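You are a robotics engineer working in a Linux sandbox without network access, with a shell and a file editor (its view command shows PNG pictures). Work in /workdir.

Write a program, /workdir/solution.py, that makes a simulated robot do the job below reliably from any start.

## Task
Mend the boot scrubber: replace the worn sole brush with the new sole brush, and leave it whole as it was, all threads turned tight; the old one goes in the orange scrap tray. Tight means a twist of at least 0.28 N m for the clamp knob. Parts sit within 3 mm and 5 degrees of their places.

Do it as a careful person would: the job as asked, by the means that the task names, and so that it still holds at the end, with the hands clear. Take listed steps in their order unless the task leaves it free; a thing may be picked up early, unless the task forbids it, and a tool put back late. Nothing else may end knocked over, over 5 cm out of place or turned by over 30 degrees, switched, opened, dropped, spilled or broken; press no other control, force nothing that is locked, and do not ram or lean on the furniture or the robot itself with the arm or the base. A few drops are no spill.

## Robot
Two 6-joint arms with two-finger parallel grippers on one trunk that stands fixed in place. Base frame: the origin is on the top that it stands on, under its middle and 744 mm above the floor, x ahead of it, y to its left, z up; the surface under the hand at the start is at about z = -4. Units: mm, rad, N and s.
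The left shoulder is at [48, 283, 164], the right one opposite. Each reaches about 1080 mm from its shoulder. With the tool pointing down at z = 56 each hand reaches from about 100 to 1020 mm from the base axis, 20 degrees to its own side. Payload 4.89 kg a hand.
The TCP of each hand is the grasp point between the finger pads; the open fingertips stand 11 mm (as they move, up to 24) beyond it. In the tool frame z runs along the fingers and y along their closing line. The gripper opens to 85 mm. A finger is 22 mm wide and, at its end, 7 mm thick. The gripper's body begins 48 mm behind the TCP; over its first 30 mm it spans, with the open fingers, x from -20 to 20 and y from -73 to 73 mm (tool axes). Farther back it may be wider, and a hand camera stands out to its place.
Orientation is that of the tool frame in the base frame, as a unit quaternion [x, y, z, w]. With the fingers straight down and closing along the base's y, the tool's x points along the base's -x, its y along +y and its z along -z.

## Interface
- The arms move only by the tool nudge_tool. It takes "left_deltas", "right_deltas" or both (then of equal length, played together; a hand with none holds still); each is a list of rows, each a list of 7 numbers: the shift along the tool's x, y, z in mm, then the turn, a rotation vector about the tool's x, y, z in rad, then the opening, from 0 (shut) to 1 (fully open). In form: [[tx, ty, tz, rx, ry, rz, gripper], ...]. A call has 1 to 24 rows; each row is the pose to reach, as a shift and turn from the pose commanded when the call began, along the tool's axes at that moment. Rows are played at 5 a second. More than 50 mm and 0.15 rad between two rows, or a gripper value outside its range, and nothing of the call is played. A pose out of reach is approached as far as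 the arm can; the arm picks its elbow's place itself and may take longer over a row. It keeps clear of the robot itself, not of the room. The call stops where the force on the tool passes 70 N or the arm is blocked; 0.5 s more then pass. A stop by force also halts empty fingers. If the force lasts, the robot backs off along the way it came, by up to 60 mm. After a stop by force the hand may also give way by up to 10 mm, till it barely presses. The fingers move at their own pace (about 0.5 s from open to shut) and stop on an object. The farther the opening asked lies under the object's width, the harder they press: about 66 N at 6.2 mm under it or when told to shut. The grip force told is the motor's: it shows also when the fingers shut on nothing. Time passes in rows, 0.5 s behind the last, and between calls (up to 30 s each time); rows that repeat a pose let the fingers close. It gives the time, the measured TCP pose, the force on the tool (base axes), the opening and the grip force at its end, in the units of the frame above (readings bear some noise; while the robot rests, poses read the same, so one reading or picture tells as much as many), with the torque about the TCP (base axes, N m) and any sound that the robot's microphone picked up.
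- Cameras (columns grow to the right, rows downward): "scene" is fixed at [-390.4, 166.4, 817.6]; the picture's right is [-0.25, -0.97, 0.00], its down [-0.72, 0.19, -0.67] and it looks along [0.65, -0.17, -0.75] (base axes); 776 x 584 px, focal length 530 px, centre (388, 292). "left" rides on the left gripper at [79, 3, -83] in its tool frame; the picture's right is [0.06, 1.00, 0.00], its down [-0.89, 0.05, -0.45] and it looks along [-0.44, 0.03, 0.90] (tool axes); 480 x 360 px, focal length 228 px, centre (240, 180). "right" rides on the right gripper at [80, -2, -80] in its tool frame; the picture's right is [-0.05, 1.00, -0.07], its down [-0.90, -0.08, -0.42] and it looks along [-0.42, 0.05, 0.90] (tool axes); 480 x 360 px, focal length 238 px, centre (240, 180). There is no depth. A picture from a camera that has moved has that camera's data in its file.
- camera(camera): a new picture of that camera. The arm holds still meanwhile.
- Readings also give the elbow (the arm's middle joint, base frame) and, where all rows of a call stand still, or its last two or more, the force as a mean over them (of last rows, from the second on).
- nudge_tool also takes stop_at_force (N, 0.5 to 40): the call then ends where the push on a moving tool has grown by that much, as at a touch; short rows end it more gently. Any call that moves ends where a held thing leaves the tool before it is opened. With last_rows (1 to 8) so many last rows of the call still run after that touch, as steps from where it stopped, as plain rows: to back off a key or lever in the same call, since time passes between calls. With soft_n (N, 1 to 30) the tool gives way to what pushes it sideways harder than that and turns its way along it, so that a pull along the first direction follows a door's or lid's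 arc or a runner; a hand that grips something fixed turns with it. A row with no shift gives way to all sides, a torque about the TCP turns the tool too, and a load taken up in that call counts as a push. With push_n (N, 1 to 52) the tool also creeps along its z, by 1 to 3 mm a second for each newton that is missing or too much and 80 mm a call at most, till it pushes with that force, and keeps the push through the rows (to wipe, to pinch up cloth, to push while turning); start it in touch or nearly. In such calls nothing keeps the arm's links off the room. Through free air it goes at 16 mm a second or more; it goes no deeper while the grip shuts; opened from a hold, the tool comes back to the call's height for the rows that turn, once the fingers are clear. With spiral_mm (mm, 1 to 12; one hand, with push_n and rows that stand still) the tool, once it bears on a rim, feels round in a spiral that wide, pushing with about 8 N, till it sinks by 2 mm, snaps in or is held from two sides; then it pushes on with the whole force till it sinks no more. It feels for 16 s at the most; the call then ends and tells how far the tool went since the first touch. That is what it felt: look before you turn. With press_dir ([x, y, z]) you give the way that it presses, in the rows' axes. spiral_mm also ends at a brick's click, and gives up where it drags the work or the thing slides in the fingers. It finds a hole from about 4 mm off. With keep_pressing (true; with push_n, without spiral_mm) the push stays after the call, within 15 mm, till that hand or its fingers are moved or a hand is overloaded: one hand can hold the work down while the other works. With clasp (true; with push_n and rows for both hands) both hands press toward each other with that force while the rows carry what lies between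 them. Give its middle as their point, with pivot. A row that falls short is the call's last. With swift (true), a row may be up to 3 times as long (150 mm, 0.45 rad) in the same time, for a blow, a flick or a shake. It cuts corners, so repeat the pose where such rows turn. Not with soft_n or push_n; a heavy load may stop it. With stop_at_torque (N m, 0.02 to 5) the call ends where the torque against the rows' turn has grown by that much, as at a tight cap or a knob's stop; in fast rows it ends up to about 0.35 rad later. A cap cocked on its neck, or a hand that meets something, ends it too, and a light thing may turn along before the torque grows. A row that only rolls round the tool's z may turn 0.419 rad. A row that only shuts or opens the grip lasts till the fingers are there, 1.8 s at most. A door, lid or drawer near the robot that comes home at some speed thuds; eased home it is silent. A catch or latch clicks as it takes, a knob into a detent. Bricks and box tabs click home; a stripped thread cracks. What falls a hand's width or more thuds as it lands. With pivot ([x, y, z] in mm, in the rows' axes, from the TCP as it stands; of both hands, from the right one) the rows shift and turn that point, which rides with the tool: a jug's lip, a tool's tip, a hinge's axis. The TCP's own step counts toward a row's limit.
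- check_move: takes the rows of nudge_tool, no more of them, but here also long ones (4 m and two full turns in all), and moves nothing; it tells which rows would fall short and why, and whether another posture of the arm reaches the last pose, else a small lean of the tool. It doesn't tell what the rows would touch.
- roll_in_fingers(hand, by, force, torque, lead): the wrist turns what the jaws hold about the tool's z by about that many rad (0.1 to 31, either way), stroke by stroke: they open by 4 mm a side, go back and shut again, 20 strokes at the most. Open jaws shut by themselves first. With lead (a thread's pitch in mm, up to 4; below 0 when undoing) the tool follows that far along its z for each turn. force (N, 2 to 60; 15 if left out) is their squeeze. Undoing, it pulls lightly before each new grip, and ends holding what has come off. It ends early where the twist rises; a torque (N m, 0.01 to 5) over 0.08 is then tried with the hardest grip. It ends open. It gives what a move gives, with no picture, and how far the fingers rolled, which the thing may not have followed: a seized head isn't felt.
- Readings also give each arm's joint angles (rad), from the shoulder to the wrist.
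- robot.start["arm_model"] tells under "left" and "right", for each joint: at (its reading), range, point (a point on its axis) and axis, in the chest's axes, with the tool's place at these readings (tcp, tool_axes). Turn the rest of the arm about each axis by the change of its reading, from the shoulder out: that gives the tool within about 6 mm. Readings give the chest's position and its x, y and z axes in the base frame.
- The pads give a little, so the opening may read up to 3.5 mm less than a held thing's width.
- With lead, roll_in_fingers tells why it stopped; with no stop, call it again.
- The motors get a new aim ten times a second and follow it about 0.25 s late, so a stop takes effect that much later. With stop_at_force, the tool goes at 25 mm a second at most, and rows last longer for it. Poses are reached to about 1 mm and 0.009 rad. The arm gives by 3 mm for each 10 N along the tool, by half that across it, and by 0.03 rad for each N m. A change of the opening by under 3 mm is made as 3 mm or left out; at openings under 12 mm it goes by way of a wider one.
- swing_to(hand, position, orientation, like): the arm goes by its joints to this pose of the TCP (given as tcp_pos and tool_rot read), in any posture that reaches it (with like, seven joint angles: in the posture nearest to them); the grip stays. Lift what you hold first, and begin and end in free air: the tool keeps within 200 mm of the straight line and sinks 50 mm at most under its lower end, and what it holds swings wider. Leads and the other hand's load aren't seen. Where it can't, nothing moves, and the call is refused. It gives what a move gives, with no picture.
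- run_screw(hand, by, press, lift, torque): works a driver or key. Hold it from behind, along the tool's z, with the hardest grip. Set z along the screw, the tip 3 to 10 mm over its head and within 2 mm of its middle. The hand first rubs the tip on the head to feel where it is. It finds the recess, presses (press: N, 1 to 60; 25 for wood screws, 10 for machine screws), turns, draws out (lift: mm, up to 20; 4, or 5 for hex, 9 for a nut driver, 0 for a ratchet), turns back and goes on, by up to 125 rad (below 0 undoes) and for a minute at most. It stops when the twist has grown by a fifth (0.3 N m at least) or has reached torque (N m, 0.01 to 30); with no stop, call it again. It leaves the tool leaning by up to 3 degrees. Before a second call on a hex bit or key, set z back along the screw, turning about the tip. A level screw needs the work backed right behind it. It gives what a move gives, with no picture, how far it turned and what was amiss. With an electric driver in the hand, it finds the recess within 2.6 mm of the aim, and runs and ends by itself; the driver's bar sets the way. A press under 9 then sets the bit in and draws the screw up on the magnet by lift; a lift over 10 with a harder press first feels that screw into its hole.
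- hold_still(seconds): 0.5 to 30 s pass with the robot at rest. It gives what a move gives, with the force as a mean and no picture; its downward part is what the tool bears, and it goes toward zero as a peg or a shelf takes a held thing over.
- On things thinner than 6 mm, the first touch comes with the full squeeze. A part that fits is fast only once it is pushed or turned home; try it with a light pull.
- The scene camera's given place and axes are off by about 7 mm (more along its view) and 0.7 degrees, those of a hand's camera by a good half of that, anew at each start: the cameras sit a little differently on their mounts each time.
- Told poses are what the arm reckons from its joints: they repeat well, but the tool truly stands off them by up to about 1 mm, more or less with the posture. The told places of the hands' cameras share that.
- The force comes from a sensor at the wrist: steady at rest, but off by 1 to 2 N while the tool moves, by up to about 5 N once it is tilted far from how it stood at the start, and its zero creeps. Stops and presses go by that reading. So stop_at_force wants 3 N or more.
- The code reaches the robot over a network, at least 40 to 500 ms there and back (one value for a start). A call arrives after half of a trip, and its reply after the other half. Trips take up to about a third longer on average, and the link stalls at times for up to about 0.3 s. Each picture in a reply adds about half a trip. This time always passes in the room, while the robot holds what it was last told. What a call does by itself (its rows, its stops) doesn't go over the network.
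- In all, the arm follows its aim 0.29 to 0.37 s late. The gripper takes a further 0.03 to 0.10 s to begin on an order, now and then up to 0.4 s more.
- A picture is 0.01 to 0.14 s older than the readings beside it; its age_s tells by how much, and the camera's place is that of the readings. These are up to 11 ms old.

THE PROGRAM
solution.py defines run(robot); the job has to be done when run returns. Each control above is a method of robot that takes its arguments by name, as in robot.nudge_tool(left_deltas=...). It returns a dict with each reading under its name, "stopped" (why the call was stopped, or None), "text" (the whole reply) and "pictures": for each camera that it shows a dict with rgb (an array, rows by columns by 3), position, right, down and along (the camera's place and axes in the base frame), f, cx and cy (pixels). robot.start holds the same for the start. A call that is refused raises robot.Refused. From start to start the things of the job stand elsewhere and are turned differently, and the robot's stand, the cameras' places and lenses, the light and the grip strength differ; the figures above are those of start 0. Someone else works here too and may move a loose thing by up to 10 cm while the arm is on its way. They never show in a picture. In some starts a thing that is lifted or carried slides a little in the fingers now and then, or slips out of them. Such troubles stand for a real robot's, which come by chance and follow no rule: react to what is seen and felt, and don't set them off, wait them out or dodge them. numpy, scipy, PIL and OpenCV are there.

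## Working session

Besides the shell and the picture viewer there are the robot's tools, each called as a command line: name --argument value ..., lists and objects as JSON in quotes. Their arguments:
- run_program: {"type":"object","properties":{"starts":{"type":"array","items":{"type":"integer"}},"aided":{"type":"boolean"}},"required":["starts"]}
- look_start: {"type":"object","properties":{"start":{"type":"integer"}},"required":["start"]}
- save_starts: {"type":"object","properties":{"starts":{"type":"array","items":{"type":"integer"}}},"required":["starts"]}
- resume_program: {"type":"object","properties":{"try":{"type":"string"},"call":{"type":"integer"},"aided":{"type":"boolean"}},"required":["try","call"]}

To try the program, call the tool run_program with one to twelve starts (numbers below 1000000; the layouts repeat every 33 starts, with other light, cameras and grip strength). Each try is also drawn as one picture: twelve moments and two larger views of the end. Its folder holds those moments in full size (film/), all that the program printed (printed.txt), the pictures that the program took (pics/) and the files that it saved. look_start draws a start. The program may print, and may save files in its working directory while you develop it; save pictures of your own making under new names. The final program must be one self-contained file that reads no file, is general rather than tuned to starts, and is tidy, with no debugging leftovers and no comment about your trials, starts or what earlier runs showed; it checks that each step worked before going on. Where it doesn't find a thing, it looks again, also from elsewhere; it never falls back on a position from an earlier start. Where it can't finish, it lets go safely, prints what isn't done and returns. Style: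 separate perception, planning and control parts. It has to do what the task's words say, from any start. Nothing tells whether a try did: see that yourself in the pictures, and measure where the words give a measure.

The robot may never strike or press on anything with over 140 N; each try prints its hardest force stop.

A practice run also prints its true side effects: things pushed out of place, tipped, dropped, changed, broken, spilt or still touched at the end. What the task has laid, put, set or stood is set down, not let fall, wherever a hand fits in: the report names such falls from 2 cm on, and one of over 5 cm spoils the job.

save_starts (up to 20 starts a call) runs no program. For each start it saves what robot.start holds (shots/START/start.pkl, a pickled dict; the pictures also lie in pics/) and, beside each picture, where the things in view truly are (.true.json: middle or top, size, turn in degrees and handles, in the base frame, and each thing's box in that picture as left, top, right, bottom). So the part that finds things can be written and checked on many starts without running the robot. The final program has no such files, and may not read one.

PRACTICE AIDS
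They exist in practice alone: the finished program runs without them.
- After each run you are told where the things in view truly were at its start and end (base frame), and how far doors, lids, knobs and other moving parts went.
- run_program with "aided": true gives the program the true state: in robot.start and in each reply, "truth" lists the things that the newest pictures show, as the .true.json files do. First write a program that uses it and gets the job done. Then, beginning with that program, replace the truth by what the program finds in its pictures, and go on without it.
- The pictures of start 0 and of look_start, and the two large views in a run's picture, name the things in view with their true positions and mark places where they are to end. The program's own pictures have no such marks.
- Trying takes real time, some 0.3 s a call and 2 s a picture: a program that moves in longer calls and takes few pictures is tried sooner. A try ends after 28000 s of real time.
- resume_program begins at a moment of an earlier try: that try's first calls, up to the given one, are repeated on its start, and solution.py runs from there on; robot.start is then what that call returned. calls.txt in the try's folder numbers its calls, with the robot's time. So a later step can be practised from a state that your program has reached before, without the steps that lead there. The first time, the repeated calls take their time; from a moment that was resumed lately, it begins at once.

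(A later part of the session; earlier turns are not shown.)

```bash
cd /workdir; cat src/g_job.py
```

```text
class Mender:
    """Does the job: takes the scrubber apart, swaps the sole brush and builds it up again."""
    SURVEY = (((330, 170, 390), 0.0), ((250, 230, 410), 0.45), ((300, 170, 490), 0.2), ((330, 240, 390), -0.25))
    ATTEMPTS = 12

    def __init__(self, robot):
        self.link = Link(robot)
        self.arms = [Arm(self.link, side) for side in SIDES]
        self.scene = self.planner = None
        self.to_do = ["take the scrubber apart", "put the worn brush in the tray", "fit the new brush",
                      "put the scrubber together and tighten the knobs"]

    # Looking

    def look(self, arm):
        picture = self.link.call("camera", camera=arm.side)["pictures"][arm.side]
        body = np.concatenate([other.body()[:Kinematics.FOREARM if other is arm else None] for other in self.arms])
        return View(picture, arm.lens, arm.tool, arm.width, body + (0, 0, 0, 11))

    def look_at_load(self, arm):
        """Take a picture, and learn from it how the held part now hangs."""
        view = self.look(arm)
        arm.grip = replace(arm.grip, tool=inverse(self.scene.track_held(view, arm.carried).frame) @ arm.tool)
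        return view

    def look_at(self, target, distance, arms=None, **options):
        """Take a free hand to where it sees the target, and a picture from there; None if there is no such place."""
        arms = [arm for arm in arms or self.arms if arm.load is None]
        for arm, tool, sight in self.planner.viewpoints(arms, target, distance, **options)[:4]:
            if self.go(arm, tool, FULL_OPENING, sight):
                return self.look(arm)
        return None

    def overview(self):
        """Look from high up till the table, the leaflet and the scrubber are found."""
        move_together(self.link, self.arms, [shifted(arm.tool, max(400 - arm.tool[2, 3], 0) * Z) for arm in self.arms])
        views = []
        for left_over, (position, pitch) in zip(range(len(self.SURVEY))[::-1], self.SURVEY):
            positions = [np.multiply(position, (1, arm.kinematics.sign, 1)) for arm in self.arms]
            move_together(self.link, self.arms, [pose(own, pointing_down(0, pitch)) for own in positions])
            views += [self.look(arm) for arm in self.arms]
            try:
                if len(views) > len(self.arms):
                    return Scene(views, needs_leaflet=left_over > 0), views
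            except Trouble as trouble:
                print(f"Looking again: {trouble}.")
        raise Trouble("the scrubber is nowhere to be seen")

    def survey(self):
        """Find the tray and the new brush as well, and calibrate both hand cameras on the scrubber."""
        scene, views = self.overview()
        self.scene, self.planner = scene, Planner(scene, self.arms)
        tray, brush = Thing("tray", np.eye(4)), Thing("new brush", np.eye(4))
        scene.discover(views, tray)
        for arm, yaws in itertools.product(self.arms, ((1.2, 1.6, 2.0), (-1.2, -1.6, -2.0))):
            views += filter(None, [self.look_at(scene.base.middle, 240, [arm], yaws=yaws)])
        scene.refit_assembly(views[2:], calibrate=True)
        brush.scale = scene.base.scale
        for thing in (tray, brush):
            if not scene.discover(views, thing):
                self.find(thing, views)
        return tray, brush

    def look_around(self, spot):
        """Views of a spot from three sides."""
        views = (self.look_at(spot + 40 * Z, 270, yaws=side + np.array([0, -0.5, 0.5]), pitches=(-0.15, 0.2, 0.55))
                 for side in (0, 2.1, -2.1))
        return list(filter(None, views))

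    def find(self, thing, views, spots=()):
        """Look closely for a thing at these spots, then where its colours show, then where no view has reached."""
        scene, views, examined, visited = self.scene, list(views), [], []
        scene.remove(thing)

        def first_new(candidates, done):
            return [spot for spot in candidates if all(np.linalg.norm(spot - other) > 80 for other in done)][:1]

        for _ in range(12):
            likely = first_new([*spots, *scene.hints(views, thing)], examined)
            if likely:
                examined += likely
                close = self.look_around(likely[0])
                if close and scene.identify(close, thing, likely[0]):
                    return
                views += close
            else:
                hidden = first_new(scene.hiding_places(views), visited)
                if not hidden:
                    break
                visited += hidden
                views += filter(None, [self.look_at(hidden[0], 330)])
        raise Trouble(f"the {thing.kind} is nowhere to be seen")

    def find_again(self, thing):
        self.find(thing, [], [np.append(thing.middle[:2], self.scene.ground.height)])

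    # Moving parts

    def go(self, arm, goal, opening, reserved):
        """Take a hand to the goal, with the other arm out of its way; tell whether there was a way."""
        journey = self.planner.journey(arm, goal, arm.width if arm.load else opening, reserved)
        if journey is not None:
            back, aside, onward = journey
            arm.travel(back, opening)
            self.planner.rival(arm).travel(aside)
            arm.travel(onward, opening)
        return journey is not None

    def hover(self, arm, tool, height, opening, way=Z):
        """Take a hand to this height above a pose."""
        if not self.go(arm, shifted(tool, height * way), opening, self.planner.reserved(arm, tool, height, arm.load)):
            raise Trouble(f"there is no free way for the {arm.side} arm")

    def reach_for(self, part, arm, grip):
        """Bring the open fingers round a part, looking at it on the way; return the force felt in free air."""
        scene, height = self.scene, HANDLING[part.kind].hover
        planned, tool = part.frame, part.frame @ grip.tool
        way, _ = self.planner.way_out(arm, tool, grip.opening, height)
        wide = self.planner.clearance(arm, [shifted(tool, height * way)], FULL_OPENING).min() > 5
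        self.hover(arm, tool, height, FULL_OPENING if wide else grip.opening, way)
        if not scene.track([self.look(arm)], part):
            raise Trouble(f"the {part.kind} is not where it was")
        part.frame, seen = part.like(planned), part.middle
        goal = shifted(tool, seen - part.at(planned).middle) if part.kind == "knob" else part.frame @ grip.tool
        if not coincide(goal, tool, 13):
            raise Trouble(f"the {part.kind} has been moved")
        clear = ((part.points(1e3) - goal[:3, 3]) @ way).max() + 8 + fingertip_reach(grip.opening)
        arm.settle(shifted(goal, clear * way), grip.opening)
        free_force = arm.reading("force")
        if arm.move(goal, stride=5, stop_at_force=7):
            raise Trouble(f"the fingers met something on their way to the {part.kind}")
        if part not in scene.assembly and scene.track([self.look(arm)], part):
            if np.linalg.norm(part.middle - seen) > 8:
                raise Trouble(f"the {part.kind} has been moved")
        return free_force

    def take(self, part, arm, grip):
        """Grip a part and lift it clear; a knob on its stud is unscrewed first."""
        scene, handling = self.scene, HANDLING[part.kind]
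        self.planner.missed.append(part.frame @ grip.tool)
        free_force = self.reach_for(part, arm, grip)
        if part in scene.assembly and part.kind == "knob":
            self.knob_turner(arm, grip, free_force).undo()
        squeeze(arm, grip)
        self.planner.missed.clear()
        way = self.planner.way_up(part)
        scene.remove(part)
        arm.part, arm.grip = part, grip
        freed, lifted = (shifted(arm.aim, rise * way) for rise in (handling.depth * part.scale + 4, handling.hover))
        on_table = part.frame[2, 3] < scene.ground.height + 4 and tilt_of(part.frame) < 0.05
        if not on_table and arm.move(freed, stride=5, stop_at_force=handling.weight + 25):
            self.let_go(arm)
            raise Trouble(f"the {part.kind} sticks")
        arm.move(lifted)
        sag = arm.carried.bottom
        self.look_at_load(arm)
        sag -= arm.carried.bottom
        if sag > 2:
            arm.feel(sag, handling.weight + 25)

    def knob_turner(self, arm, grip, free_force):
        low, high = self.planner.roll_range(arm, arm.aim[:3, 3], grip.opening)
        if high - low < 0.5:
            raise Trouble("there is no room to turn the knob")
        return KnobTurner(arm, grip, (low, high), free_force)

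    def line_up(self, arm, places, host):
        """Hold the part over one of its places, and see there how it hangs and where the host stands."""
        scene, part = self.scene, arm.part
        for _ in range(3):
            target = self.planner.delivery(arm, arm.aim, part, arm.grip, places(), scene.parts_of(host))
            if target is None:
                break
            self.hover(arm, target @ arm.grip.tool, HANDLING[part.kind].hover, 0.0)
            view = self.look_at_load(arm)
            if host is None:
                return target
            before = host.frame
            if not scene.track([view], host, [arm.carried]) and host is not scene.base:
                scene.remove(host)
                raise Trouble(f"the {host.kind} is not where it was")
            if coincide(before, host.frame, 10):
                return host.frame @ inverse(before) @ target
        raise Trouble(f"the {part.kind} cannot be put down with this grip")

    def put(self, arm, places, host=None):
        """Bring the held part to one of its places and let go of it there."""
        scene, part, handling = self.scene, arm.part, HANDLING[arm.part.kind]
        mounting = host is scene.base
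        target = self.line_up(arm, places, host)
        tool = target @ arm.grip.tool
        arm.settle(shifted(tool, (handling.depth * part.scale + 10 if mounting else 45) * Z))
        free_force = arm.reading("force")
        if mounting:
            insert(arm, tool[2, 3])
            offset = (arm.tool - tool)[:3, 3] * (1, 1, 0)
            if np.linalg.norm(offset) > 4:
                scene.set_assembly([shifted(other.frame, offset) for other in scene.assembly])
                target = shifted(target, offset)
        elif not lower_onto(arm, tool[2, 3], handling.weight + 3, 10) or (arm.tool - tool)[2, 3] > handling.slack + 6:
            scene.ground.bare &= ~scene.ground.footprints([part.at(target)])
            raise Trouble(f"the {part.kind} found no proper footing")
        scene.add(part, target, mounting)
        arm.part = None
        if mounting and part.kind == "knob":
            grip = grips_of(part)[0]
            twist = self.knob_turner(arm, grip, free_force).run_down((target @ grip.tool)[2, 3])
            print(f"A clamp knob is tightened to {twist:.2f} N m.")
        arm.set_opening(arm.grip.release)
        arm.move(shifted(arm.aim, handling.hover * self.planner.way_out(arm, tool, arm.opening, handling.hover)[0]))
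        seen = tilt_of(target) < 0.1 and scene.track([self.look(arm)], part)
        if not seen or np.linalg.norm(part.middle - part.at(target).middle) > 15:
            raise Trouble(f"the {part.kind} has not stayed as it was put")

    def shove(self, part, targets, touching):
        """Push a loose part gently to where it is easier to take, if there is a way to."""
        push = part not in self.scene.assembly and self.planner.shove(part, targets, touching)
        if push:
            arm, start, end = push
            self.hover(arm, start, self.planner.SHOVE, 0.0)
            if not arm.move(start, stride=5, stop_at_force=7):
                arm.move(end, stride=5, stop_at_force=HANDLING[part.kind].weight + 4)
                arm.move(start)
            self.scene.remove(part)

    def back_off(self):
        """After trouble: lift the hands out of the work, and set down what they hold."""
        for arm in self.arms:
            arm.aim = arm.tool
            goal = self.planner.retreat(arm)
            if not coincide(goal, arm.aim, 10):
                if arm.part is None:
                    arm.set_opening(max(arm.opening, min(arm.width + 8, FULL_OPENING)))
                with suppress(OutOfReach):
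                    if arm.move(goal, stride=5, stop_at_force=30):
                        raise Trouble(f"the {arm.side} hand is caught")
            if arm.part:
                self.put(arm, partial(self.planner.refuges, arm))

    def bring(self, part, places, host=None):
        """Move a part to one of its places, on the host or else on the table; try again after trouble."""
        scene, planner, troubled = self.scene, self.planner, False
        for _ in range(self.ATTEMPTS):
            try:
                if troubled:
                    self.back_off()
                    self.find_again(part)
                    if host and host not in scene.things:
                        self.find_again(host)
                    if host and scene.holds(host, part):
                        return
                troubled = False
                plan = planner.transfer(part, places(), scene.parts_of(host))
                if plan:
                    self.take(part, plan.arm, plan.grip)
                    self.put(plan.arm, places, host)
                    return
                plan = planner.detour(part, places(), scene.parts_of(host))
                if plan is None:
                    self.shove(part, places(), scene.parts_of(host))
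                    raise Trouble(f"neither hand could take the {part.kind} where it lay")
                self.take(part, plan.arm, plan.grip)
                self.put(plan.arm, lambda: plan.targets)
            except Trouble as trouble:
                print(f"Trying again: {trouble}.")
                troubled = True
        raise Trouble(f"the {part.kind} could not be moved to its place")

    def park(self, part):
        origin = part.frame[:3, 3]
        self.bring(part, lambda: self.planner.parking(part, origin))

    def scrap(self, part, tray):
        inside = [flat_pose(0, y, 4, yaw) for y in (0, -12, 12) for yaw in (-np.pi / 2, np.pi / 2)]
        self.bring(part, lambda: [tray.frame @ place for place in inside], tray)

    def mount(self, part):
        lift = THREAD_LENGTH * (part.kind == "knob")
        self.bring(part, lambda: part.at(shifted(self.scene.seat_of(part), lift * Z)).alike(), self.scene.base)

    def mend(self):
        tray, new = self.survey()
        worn, *cover = self.scene.assembly[1:]
        new.seat = worn.seat
        self.planner.book_parking(cover)
        for part in reversed(cover):
            self.park(part)
            self.planner.booked.pop(part, None)
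        self.to_do.pop(0)
        self.scrap(worn, tray)
        self.to_do.pop(0)
        self.mount(new)
        self.to_do.pop(0)
        for part in cover:
            self.mount(part)
        self.to_do.pop(0)

    def let_go(self, arm):
        """Lower the held part onto whatever is under it, and open the fingers."""
        arm.aim = arm.tool
        arm.feel(self.scene.ground.height - arm.aim[2, 3], HANDLING[arm.part.kind].weight + 3)
        arm.part = None
        arm.set_opening(arm.grip.release)

    def withdraw(self):
        """Set down whatever is held, and take the hands well clear."""
        for attempt in range(4 if self.planner else 0):
            try:
                for arm in self.arms:
                    if arm.part and attempt > 1:
                        self.let_go(arm)
                self.back_off()
                for arm in self.arms:
                    for rest, body in self.planner.rests(arm, self.planner.rival(arm).body()):
                        if self.go(arm, rest, arm.opening, body):
                            break
                return
            except Trouble as trouble:
                print(f"While letting go: {trouble}.")


def run(robot):
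    mender = Mender(robot)
    try:
        mender.mend()
    except Trouble as trouble:
        print(f"Stopped because {trouble}. Not done: {'; '.join(mender.to_do)}.")
    mender.withdraw()
```

```bash
cd /workdir; cat src/d_planner.py
```

```text
@dataclass
class Handling:
    """How a kind of part is moved.

    It is approached from the hover height, sinks by the depth from the rim or
    stud top into its seat, and may seem to stop short of that by the slack.
    """
    weight: float
    hover: float
    depth: float
    slack: float


HANDLING = {
    "knob": Handling(0.5, 50, STUD_TOP - KNOB_SEAT - THREAD_LENGTH, 5),
    "side brush": Handling(5.5, 125, STUD_TOP - BLOCK_SEAT, 7),
    "frame": Handling(3.5, 135, STUD_TOP - FRAME_SEAT, 14),
    "worn brush": Handling(2.5, 100, FRAME_SEAT - POCKET_FLOOR, 4),
    "new brush": Handling(2.5, 100, FRAME_SEAT - POCKET_FLOOR, 4),
}


@dataclass
class Grip:
    """A way to hold a thing: the tool's pose in its frame, the width between the pads, and how awkward that is."""
    tool: np.ndarray
    width: float
    cost: float

    @property
    def opening(self):
        return min(self.width + 13, FULL_OPENING)

    @property
    def release(self):
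        return min(self.width + 7, FULL_OPENING)

    def fits(self, width):
        return max(self.width - 6, 0.8) < width < self.width + 5


def grips_of(thing):
    """The ways to take an upright part from above."""
    scale = thing.scale

    def grip(x, y, tips, width, yaw, pitch, cost):
        rotation = pointing_down(yaw, pitch)
        lowest = np.array([x, y, tips + 11 * abs(np.sin(pitch))])
        return Grip(pose(lowest - rotation[:, 2] * fingertip_reach(width), rotation), width, cost)

    if thing.kind == "knob":
        return [grip(0, 0, 6 * scale, 39 * scale, yaw, 0, 0) for yaw in np.arange(12) * np.pi / 6]
    if thing.kind == "side brush":
        return [grip(0, 0, 63 * scale + 3, 38 * scale, yaw, pitch, 400 * abs(pitch))
                for yaw in (-np.pi / 2, np.pi / 2) for pitch in (0, 0.25, -0.25)]
    if thing.kind == "frame":
        return [grip(x * scale, -68.5 * scale, 9 * scale, 3 * scale, yaw, pitch, 3 * abs(x) + 400 * abs(pitch))
                for x in (0, -16, 16, -32, 32, -48, 48) for yaw in (0, np.pi) for pitch in (0, 0.3, -0.3)]
    return [grip(x, 0, 2.5, 52 * scale, yaw, pitch, 5 * abs(x) + 400 * abs(pitch - 0.25))
            for x in (0, -20, 20) for yaw in (0, np.pi) for pitch in (0.25, 0, 0.5, -0.25)]


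# The slabs of each part that the pads can pinch, each with the index of the axis across which.
SOLE_SLABS = [(box("wood", 80, 26, (0, 14)), 1), (box("wood", 55, 19, (0, 39)), 2)]
SLABS = {
    "worn brush": SOLE_SLABS,
    "new brush": SOLE_SLABS,
    "frame": [(SHAPES["frame"][0], 1)],
    "side brush": [(box("wood", 19, 55, (62, 80)), 0), (box("wood", 19, 55, (0, 30)), 0),
                   (SHAPES["side brush"][0], 2), (SHAPES["side brush"][1], 2)],
    "knob": [(box("grey", 4, 19.5, (9, 24)).placed(flat_pose(0, 0, 0, yaw)), 1) for yaw in np.arange(6) * np.pi / 6],
}


def any_grips(thing):
    """The ways to pinch a part from any side but below, for when it lies awkwardly."""
    pad = grid(np.arange(-10, 11, 2), np.arange(-33, 0, 2), 0).reshape(-1, 3)[:, [0, 2, 1]]
    middle, upward, foot, grips = thing.at(np.eye(4)).middle, thing.frame[2, :3], thing.bottom, {}
    for (slab, axis), angle, sign in itertools.product(SLABS[thing.kind], np.arange(24) * np.pi / 12, (1, -1)):
        slab = slab.placed(np.eye(4), thing.scale)
        across, first, second = np.roll(np.eye(3), -axis, 0)
        along, width = np.cos(angle) * first + np.sin(angle) * second, 2 * slab.half[axis]
        axes = np.column_stack([np.cross(sign * across, along), sign * across, along])
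        lean = np.arccos(np.clip(-upward @ slab.frame[:3, :3] @ along, -1, 1))
        if lean > 1.2 or width > FULL_OPENING - 6:
            continue
        spheres = hand_spheres(min(width + 13, FULL_OPENING))
        hand = spheres.copy()
        spots = (np.linspace(-edge, edge, 3 + int(edge.max() / 7)) for edge in (first * slab.half, second * slab.half))
        for u, v in itertools.product(*spots):
            tool = slab.frame @ pose(u + v + (5 - fingertip_reach(width)) * along, axes)
            tool = shifted(tool, max(0, foot + 2 - lowest_point(thing.frame @ tool, width)) * upward)
            contact = apply(tool, pad + fingertip_reach(width) * Z)
            contact = contact[slab.distance(contact) < 0]
            hand[:, :3] = apply(thing.frame @ tool, spheres[:, :3])
            if len(contact) > 14 and thing.gaps(hand).min() > 0.5:
                lever = np.abs(np.cross(contact.mean(0) - middle, [Z, upward]) @ tool[:3, 1]).max()
                cost = 5 * lever + 300 * lean + 5000 / len(contact) + 10 * max(0, width - 60)
                grips[tuple(tool.round(1).flat)] = Grip(tool, width, cost)
    return list(grips.values())


def grips_for(part, tip, grips):
    """Those of the grips with which the part can be put on the table, turned from upright by the tip."""
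    laid = part.laid(np.zeros(3), turn(tip)).frame
    return [grip for grip in grips
            if (laid @ grip.tool)[2, 2] < -0.3 and lowest_point(laid @ grip.tool, grip.width) > 0.5]


def poses_behind(part, way):
    """Tool poses from which the shut fingers can push a part this way, through its middle: low down, else higher up."""
    far = np.append(part.middle[:2], part.bottom) - 300 * way
    near = far + (min(cast(part.solids(), far + rise * Z, way)[0] for rise in range(3, 120, 5)) - 22) * way
    for share, pitch, yaw in itertools.product((0.4, 1.4), (0, 0.4, -0.4, 0.8, -0.8), np.arange(8) * np.pi / 4):
        rotation = pointing_down(yaw, pitch)
        yield pose(near + share * (part.middle - far)[2] * Z - fingertip_reach(0) * rotation[:, 2], rotation)


def tips_of(part):
    """Turns from upright in which a part is better off than it lies now, the best first; last the one that it has."""
    tilt = tilt_of(part.frame)
    axis = unit(np.cross(part.frame[2, :3], Z)) if tilt < 2.8 else X
    tips = [angle * axis for angle in np.arange(0, max(tilt - 0.8, 0.1), 0.17)]
    if part.kind == "side brush":
        tips = [tip for tip in tips if abs(tip[0]) < 0.8 and abs(tip[1]) < 0.3]
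        if tilt > 0.3 and abs(part.frame[2, 1]) < 0.9:
            tips += [np.pi / 2 * X, -np.pi / 2 * X]
    return tips + [tilt * axis]


def thinned(options, count):
    """The first few options and ever fewer of the later ones."""
    return [options[k - 1] for k in np.unique(np.geomspace(1, len(options) + 1, count).astype(int))[:-1]]


@dataclass
class Transfer:
    """A plan to move a part: which arm takes it how, and to which of the targets it goes."""
    arm: object
    grip: Grip
    target: np.ndarray
    targets: list


class Planner:
    """Finds grips, places and routes that keep the arms clear of the scene and of each other."""
    TRAVEL_GAP, TRAVEL_HEIGHT, SHOVE = 14.0, 95.0, 80.0

    def __init__(self, scene, arms):
        self.scene, self.arms, self.booked, self.missed = scene, arms, {}, []
        self.resting = {arm: self.reachable_rests(arm) for arm in arms}

    def rival(self, arm):
        return next(other for other in self.arms if other is not arm)

    def clearance(self, arm, tools, opening, load=None, touching=(), rival=None, leaving=False):
        """The least free gap at each tool pose.

        The load (a thing in the tool frame) may meet the touching things.  An arm that
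        is leaving the first pose may stay as close to a thing or a limit as it is there.
        """
        kinematics, ground = arm.kinematics, self.scene.ground
        balls, reached = arm.spheres(tools, opening, load)
        bare = kinematics.LINKS + len(hand_spheres(opening))
        if rival is None:
            rival = self.rival(arm).body()[:kinematics.COLUMN]
        gaps = [sphere_gaps(kinematics.with_berth(balls[:, :bare]), kinematics.with_berth(rival)) - 25,
                sphere_gaps(balls[:, kinematics.FOREARM:bare], balls[:, :kinematics.UPPER_ARM]) - 29,
                sphere_gaps(balls[:, kinematics.LINKS:bare], balls[:, :kinematics.FOREARM]) - 22]
        for body in (rival, balls[:, :kinematics.FOREARM]) if load else ():
            margins = np.outer(np.arange(body.shape[-2]) >= kinematics.COLUMN, (0, 0, 0, 22))
            gaps.append(sphere_gaps(balls[:, bare:], body + margins))
        gaps += [np.linalg.norm((np.array(tools) - tool) * (60, 60, 60, 1), axis=(1, 2)) - 30 for tool in arm.refused]
        balls[:, :kinematics.LINKS, 3] += 10
        balls = balls[:, kinematics.COLUMN:]
        bare -= kinematics.COLUMN
        gaps.append((ground.wall - 10 - balls[..., :3] @ ground.backward - balls[..., 3]).min(1))
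        gaps.append((balls[..., 2] - balls[..., 3] - ground.height)[:, :bare if touching else None].min(1))
        for thing in self.scene.things:
            gaps.append(thing.gaps(balls[:, :bare] if thing in touching else balls).min(1))
        gaps = [gap - leaving * min(gap[0] - 2, 0) for gap in gaps]
        return np.where(reached | leaving & (np.cumsum(reached) == 0), np.min(gaps, 0), -np.inf)

    def reserved(self, arm, tool, length, load):
        """The room that an arm needs to come to a pose and leave it by this length; up at the knobs, also to roll."""
        rolls = np.arange(1, 6) * np.pi / 3 if tool[2, 3] > self.scene.ground.height + KNOB_SEAT else [0]
        dips = [shifted(tool, length * way) for way in (0 * Z, Z, -tool[:3, 2])]
        turns = [tool @ flat_pose(0, 0, 0, roll) for roll in rolls]
        bodies = *arm.spheres(dips, FULL_OPENING, load)[0], *arm.spheres(turns, FULL_OPENING)[0]
        return np.concatenate([Kinematics.with_berth(body) for body in bodies])

    def way_out(self, arm, tool, opening, length):
        """The way for an empty hand to leave a grip, steeply or else along its fingers; and whether that is free."""
        ways = unit(Z - tool[2, 1] * tool[:3, 1]), -tool[:3, 2]
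        gaps = [min(self.clearance(arm, ray(tool, way, length), opening).min(), 1) for way in ways]
        return ways[np.argmax(gaps)], max(gaps) > 0.5

    def retreat(self, arm):
        """The pose to which a hand can back out of the work."""
        length = np.clip(self.scene.ground.height + 260 - arm.aim[2, 3], 0, 140)
        tools = ray(arm.aim, Z if arm.part else self.way_out(arm, arm.aim, arm.width + 8, length)[0], length)
        free = np.append(self.clearance(arm, tools, arm.width, leaving=True)[1:] > -8, False)
        return tools[free.argmin()]

    def way_up(self, part):
        """The way in which a part can be lifted with the least scraping on its neighbours."""
        def scraping(way):
            hulls = np.array([part.hull() + np.append(rise * way, 0) for rise in range(0, 120, 8)])
            gaps = np.min([thing.gaps(hulls).min(1) for thing in self.scene.besides(part)], 0)
            return max(min(gaps[0], 5) - gaps.min(), 1) - way[2]

        slants = [unit(Z + run * turn(k * np.pi / 4 * Z) @ X) for run in (0.4, 1.2) for k in range(8)]
        return Z if part in self.scene.assembly or scraping(Z) == 0 else min([Z] + slants, key=scraping)

    def can_dip(self, arm, start, part, grip, touching, lift=None):
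        """Whether the hand can take the part away along the lift or, with none, bring it down and leave it."""
        tool, load, hover = part.frame @ grip.tool, part.at(inverse(grip.tool)), HANDLING[part.kind].hover
        bringing = lift is None
        laden, opening = ray(tool, Z if bringing else lift, hover), grip.release if bringing else grip.opening
        with self.scene.without([part]):
            if self.clearance(arm, laden, grip.width, load, [part, *touching]).min() < 0.5:
                return False
        with self.scene.without([part], [part]):
            way, free = self.way_out(arm, tool, opening, hover)
        above = laden[-1] if bringing else shifted(tool, hover * way)
        reserved = self.reserved(arm, tool, hover, load)
        return bool(free and any(self.rests(self.rival(arm), reserved))
                    and self.route(arm, start, above, opening, load if bringing else None, None)
                    and (bringing or self.journey(arm, above, opening, reserved)))

    def effort(self, arm, tool):
        """How unwelcome a pose is: far off, near the wrist's limit or the upper arm, or like a grip that has missed."""
        roll = arm.kinematics.solve(tool)[0][0, 5]
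        balls = arm.spheres(tool, FULL_OPENING)[0][0]
        squeeze = sphere_gaps(balls[Kinematics.LINKS:], balls[:Kinematics.UPPER_ARM])
        misses = sum(coincide(tool, other, 20) for other in self.missed)
        return (0.5 * np.linalg.norm(tool[:2, 3] - arm.kinematics.base[:2]) + 20 * abs(roll)
                + 300 * max(0, abs(roll) - 2.5) + 3 * max(0, 70 - squeeze) + 250 * misses)

    def pickups(self, arm, part, grips):
        """Of these grips, some with which the arm can lift the part where it is, the best first."""
        free, lift = [], self.way_up(part)
        for opening in {grip.opening for grip in grips}:
            some = [grip for grip in grips if grip.opening == opening]
            gaps = self.clearance(arm, [part.frame @ grip.tool for grip in some], opening)
            free += itertools.compress(some, gaps > 0.5)
        free.sort(key=lambda grip: grip.cost + self.effort(arm, part.frame @ grip.tool))
        return (grip for grip in thinned(free, 60) if self.can_dip(arm, arm.aim, part, grip, self.scene.things, lift))

    def delivery(self, arm, start, part, grip, targets, touching):
        """The first of the targets to which the arm can bring the part with this grip."""
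        with self.scene.without([part]):
            free = targets and self.clearance(arm, [target @ grip.tool for target in targets], grip.release) > 0.5
            return next((target for target in itertools.compress(targets, free)
                         if self.can_dip(arm, start, part.at(target), grip, touching)), None)

    def transfer(self, part, targets, touching=(), grips=None):
        """The easiest way to move the part to one of the targets; None if there is none."""
        options, lifted = [], shifted(part.frame, HANDLING[part.kind].hover * self.way_up(part))
        for arm in self.arms if targets else ():
            for grip in self.pickups(arm, part, grips_of(part) if grips is None else grips):
                target = self.delivery(arm, lifted @ grip.tool, part, grip, targets, touching)
                if target is not None:
                    cost = grip.cost + sum(self.effort(arm, frame @ grip.tool) for frame in (part.frame, target))
                    options.append((cost + gap_between(part.frame, target)[0], Transfer(arm, grip, target, targets)))
                    break
        return min(options, key=lambda option: option[0])[1] if options else None

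    def parking(self, part, near, tip=0 * Z):
        """Poses on the bare table with room around them, the best first."""
        ground = self.scene.ground
        taken = self.scene.besides(part)
        taken += [other.at(frame) for other, frame in self.booked.items() if other is not part]
        spaces = ground.room(~ground.footprints(taken)), ground.room(ground.top)
        spots = ground.points[::5, ::5][ground.bare[::5, ::5]]
        options = []
        for yaw in np.arange(12) * np.pi / 6:
            laid = part.laid(np.zeros(3), turn(yaw * Z) @ turn(tip))
            cells = ground.cells(spots[:, None] + laid.points(30))
            bare, (apart, inland) = ground.bare[cells].mean(1), (space[cells].min(1) for space in spaces)
            costs = (np.linalg.norm(spots - near, axis=1) + 25 * gap_between(laid.frame, part.frame)[1]
                     + 9 * np.maximum(80 - apart, 0) + 3 * np.maximum(130 - inland, 0)
                     + 1500 * (1 - bare) + np.maximum(200 - spots[:, 0], 0))
            roomy = (apart > 12) & (bare > 0.6) & (inland > 15)
            options += [(cost, shifted(laid.frame, spot)) for cost, spot in zip(costs[roomy], spots[roomy])]
        return [frame for _, frame in thinned(sorted(options, key=lambda option: option[0]), 150)]

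    def book_parking(self, parts):
        """Keep room for a stack of parts, given from the bottom up, so that the upper ones leave some for the lower."""
        for index, part in enumerate(parts):
            with self.scene.without(parts[index + 1:]):
                plan = self.transfer(part, self.parking(part, part.frame[:3, 3]))
            if plan:
                self.booked[part] = plan.target

    def leads_on(self, part, targets, touching):
        """Whether a part could be moved on from where it is: to a target if it is upright, or else to lie better."""
        if tilt_of(part.frame) < 0.1:
            return self.transfer(part, targets, touching) is not None
        grips = any_grips(part)
        return any(any(self.pickups(arm, part, grips_for(part, tip, grips)))
                   for tip in tips_of(part)[-2::-1] for arm in self.arms)

    def detour(self, part, targets, touching):
        """A move with any grip that leaves the part on the table, as upright as can be and handy for the next move."""
        grips, plans = any_grips(part), []
        for tip in tips_of(part):
            usable = grips_for(part, tip, grips)
            places = usable and self.parking(part, part.frame[:3, 3], tip)
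            while len(plans) < 12 and (plan := self.transfer(part, places, grips=usable)):
                moved = part.at(plan.target)
                with self.scene.without([part], [moved]):
                    if self.leads_on(moved, targets, touching):
                        return plan
                plans.append(plan)
                places = [place for place in places if not coincide(place, plan.target, 150)]
        return next((plan for plan in plans if not coincide(plan.target, part.frame, 80)), None)

    def elbow_room(self, part):
        """The gaps from a part to each thing that it could slide into, the arms' bases, the table's edge and the wall."""
        ground, hull = self.scene.ground, part.hull() + (0, 0, 6, 0)
        gaps = [thing.gaps(hull, 120.0).min() for thing in self.scene.things]
        gaps += [sphere_gaps(hull, arm.body()[:Kinematics.COLUMN]) for arm in self.arms]
        gaps += [ground.room(ground.top)[ground.cells(hull)].min() - 20,
                 (ground.wall - hull[:, :3] @ ground.backward).min() / 2]
        return np.minimum(gaps, 120)

    def slides(self, part, targets, touching):
        """The shifts by which a part can slide freely; first those that lead on, then those that gain most room."""
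        options = []
        with self.scene.without([part]):
            least = np.minimum(self.elbow_room(part) - 1, 2)
            for yaw in np.arange(16) * np.pi / 8:
                path = (part.at(frame) for frame in ray(part.frame, turn(yaw * Z) @ X, self.SHOVE))
                *passed, moved = itertools.takewhile(lambda slid: (self.elbow_room(slid) > least).all(), path)
                if len(passed) > 1:
                    room = np.log(np.maximum(self.elbow_room(moved), 0) + 30).sum()
                    with self.scene.without([], [moved]):
                        options.append((room + 10 * self.leads_on(moved, targets, touching), moved.middle - part.middle))
        return [shift for _, shift in sorted(options, key=lambda option: -option[0])]

    def shove(self, part, targets, touching):
        """An arm, and the poses between which its shut fingers can push the part to a better place; or None."""
        for shift in self.slides(part, targets, touching):
            for start, arm in itertools.product(poses_behind(part, unit(shift)), self.arms):
                above, push = ray(start, Z, self.SHOVE), ray(start, unit(shift), np.linalg.norm(shift) + 10)
                with self.scene.without([part]):
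                    free = self.clearance(arm, push, 0.0).min() > 1
                if (free and self.clearance(arm, above, 0.0).min() > 1
                        and self.journey(arm, above[-1], 0.0, self.reserved(arm, start, self.SHOVE, None))):
                    return arm, start, push[-1]
        return None

    def refuges(self, arm):
        """Poses on the table in which an arm can leave what it holds: as upright as can be, or else as it hangs."""
        for tip in tips_of(arm.part) + tips_of(arm.carried)[1:]:
            places = self.parking(arm.part, arm.aim[:3, 3], tip)
            if self.delivery(arm, arm.aim, arm.part, arm.grip, places, ()) is not None:
                return places
        return []

    def roll_range(self, arm, centre, opening):
        """The widest range of yaws through which the upright hand can roll about a point."""
        unrolled = arm.kinematics.solve(pose(centre, pointing_down(0)))[0] * [1, 1, 1, 1, 1, 0]
        yaws = yaw_of(arm.kinematics.tools(unrolled)[0]) + np.pi + np.arange(-28, 29) / 10
        with self.scene.without(self.scene.assembly):
            free = self.clearance(arm, [pose(centre, pointing_down(yaw)) for yaw in yaws], opening) > 6
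        room = ndimage.distance_transform_edt(np.pad(free, 1))[1:-1]
        half = (room.max() - 1) / 10
        return yaws[room.argmax()] - half, yaws[room.argmax()] + half

    def ascent(self, arm, tool, height, opening, load, rival):
        """Poses from this one straight up to the height, or as far as the arm gets freely."""
        tools = [tool] + straight_line(tool, shifted(tool, max(height - tool[2, 3], 0) * Z), 15)
        gaps = self.clearance(arm, tools, opening, load, rival=rival, leaving=True)
        free = np.append(gaps >= min(self.TRAVEL_GAP, gaps[0] - 2), False)
        return tools[:free.argmin()]

    def route(self, arm, start, goal, opening, load, rival):
        """Legs of tool poses to the goal: up, round by the joints, and down.  None if there is no free way."""
        if coincide(start, goal):
            return [[goal]]
        hang = max(end[2, 3] - arm.spheres(end, opening, load)[0][0, Kinematics.LINKS:, 2].min()
                   for end in (start, goal))
        lowest = self.scene.ground.height + hang + self.TRAVEL_HEIGHT * (gap_between(start, goal)[0] > 30)
        widest, best = 0.0, None
        for drawn_in, rise in itertools.product((False, True), (0, 50, 100, 160, 230, 310)):
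            up, down = (self.ascent(arm, end, lowest + rise, opening, load, rival) for end in (start, goal))
            swing = arm.kinematics.swing(up[-1], down[-1], drawn_in)
            gaps = self.clearance(arm, swing, opening, load, rival=rival, leaving=True)
            if gaps.min() > widest:
                widest, best = gaps.min(), [up, swing, down[::-1]]
            if best and gaps.min() >= min(self.TRAVEL_GAP, gaps[0] - 1, gaps[-1] - 1):
                break
        return best

    def reachable_rests(self, arm):
        """Poses high up round an arm's base to which it can swing."""
        base, sign = arm.kinematics.base, arm.kinematics.sign
        bearings = sign * np.array([-0.2, 0.3, 0.8, 1.3, 1.8, -0.6, -1.0, 2.3, -1.4])
        rests = [pose(np.append(base[:2], height) + turn(bearing * Z) @ (reach * X),
                      pointing_down(bearing - sign * np.pi / 4))
                 for height, reach in ((400, 300), (600, 330)) for bearing in bearings]
        return [rest for rest in rests if self.clearance(arm, [rest], FULL_OPENING).min() > self.TRAVEL_GAP
                and self.route(arm, arm.aim, rest, FULL_OPENING, None, None)]

    def rests(self, arm, reserved):
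        """Poses in which an arm can wait clear of the reserved spheres, each with the arm's own spheres."""
        for rest in sorted(self.resting[arm], key=lambda rest: not coincide(arm.aim, rest)):
            body = arm.spheres(rest, arm.opening, arm.load)[0][0]
            if sphere_gaps(Kinematics.with_berth(body)[Kinematics.COLUMN:], reserved) > 30:
                yield rest, body

    def journey(self, arm, goal, opening, reserved):
        """Three routes: this arm steps back if it must, the other leaves the reserved spheres, this one goes on."""
        other = self.rival(arm)
        for start, body in itertools.chain([(arm.aim, arm.body())], itertools.islice(self.rests(arm, other.body()), 5)):
            back = self.route(arm, arm.aim, start, opening, arm.load, other.body())
            for rest, waiting in itertools.islice(self.rests(other, reserved), 6 if back else 0):
                aside = self.route(other, other.aim, rest, other.opening, other.load, body)
                onward = aside and self.route(arm, start, goal, opening, arm.load, waiting)
                if onward:
                    return back, aside, onward
        return None

    def viewpoints(self, arms, target, distance, yaws=np.arange(8) * np.pi / 4, pitches=(0.2, 0.55, -0.1)):
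        """Arms and tool poses from which a hand camera sees the surroundings of a point, the best first."""
        around = target + 8 * Z + grid((-60, 0, 60), (-60, 0, 60), 0).reshape(-1, 3)
        solids = [solid for thing in self.scene.things for solid in thing.solids()]
        options = []
        for arm, yaw, pitch, scale in itertools.product(arms, yaws, pitches, (1, 1.3)):
            rotation = pointing_down(yaw, pitch)
            eye = target - rotation @ unit(np.array([-0.3, 0, 0.95])) * distance * scale
            tool = pose(eye - rotation @ (80, 0, -81), rotation)
            if self.clearance(arm, [tool], FULL_OPENING).min() > self.TRAVEL_GAP:
                rays, reach = unit(around - eye), np.linalg.norm(around - eye, axis=1)
                own = arm.spheres(tool, FULL_OPENING)[0][0, :Kinematics.FOREARM]
                hidden = blocked(eye, rays, own, reach) | (cast(solids, eye, rays)[0] < reach - 60)
                cost = 1500 * hidden.mean() + 300 * (scale + abs(pitch - pitches[0])) + self.effort(arm, tool)
                options.append((cost, arm, tool, np.column_stack([np.linspace(eye, target, 8), np.linspace(0, 30, 8)])))
        return [option[1:] for option in sorted(options, key=lambda option: option[0])]
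```

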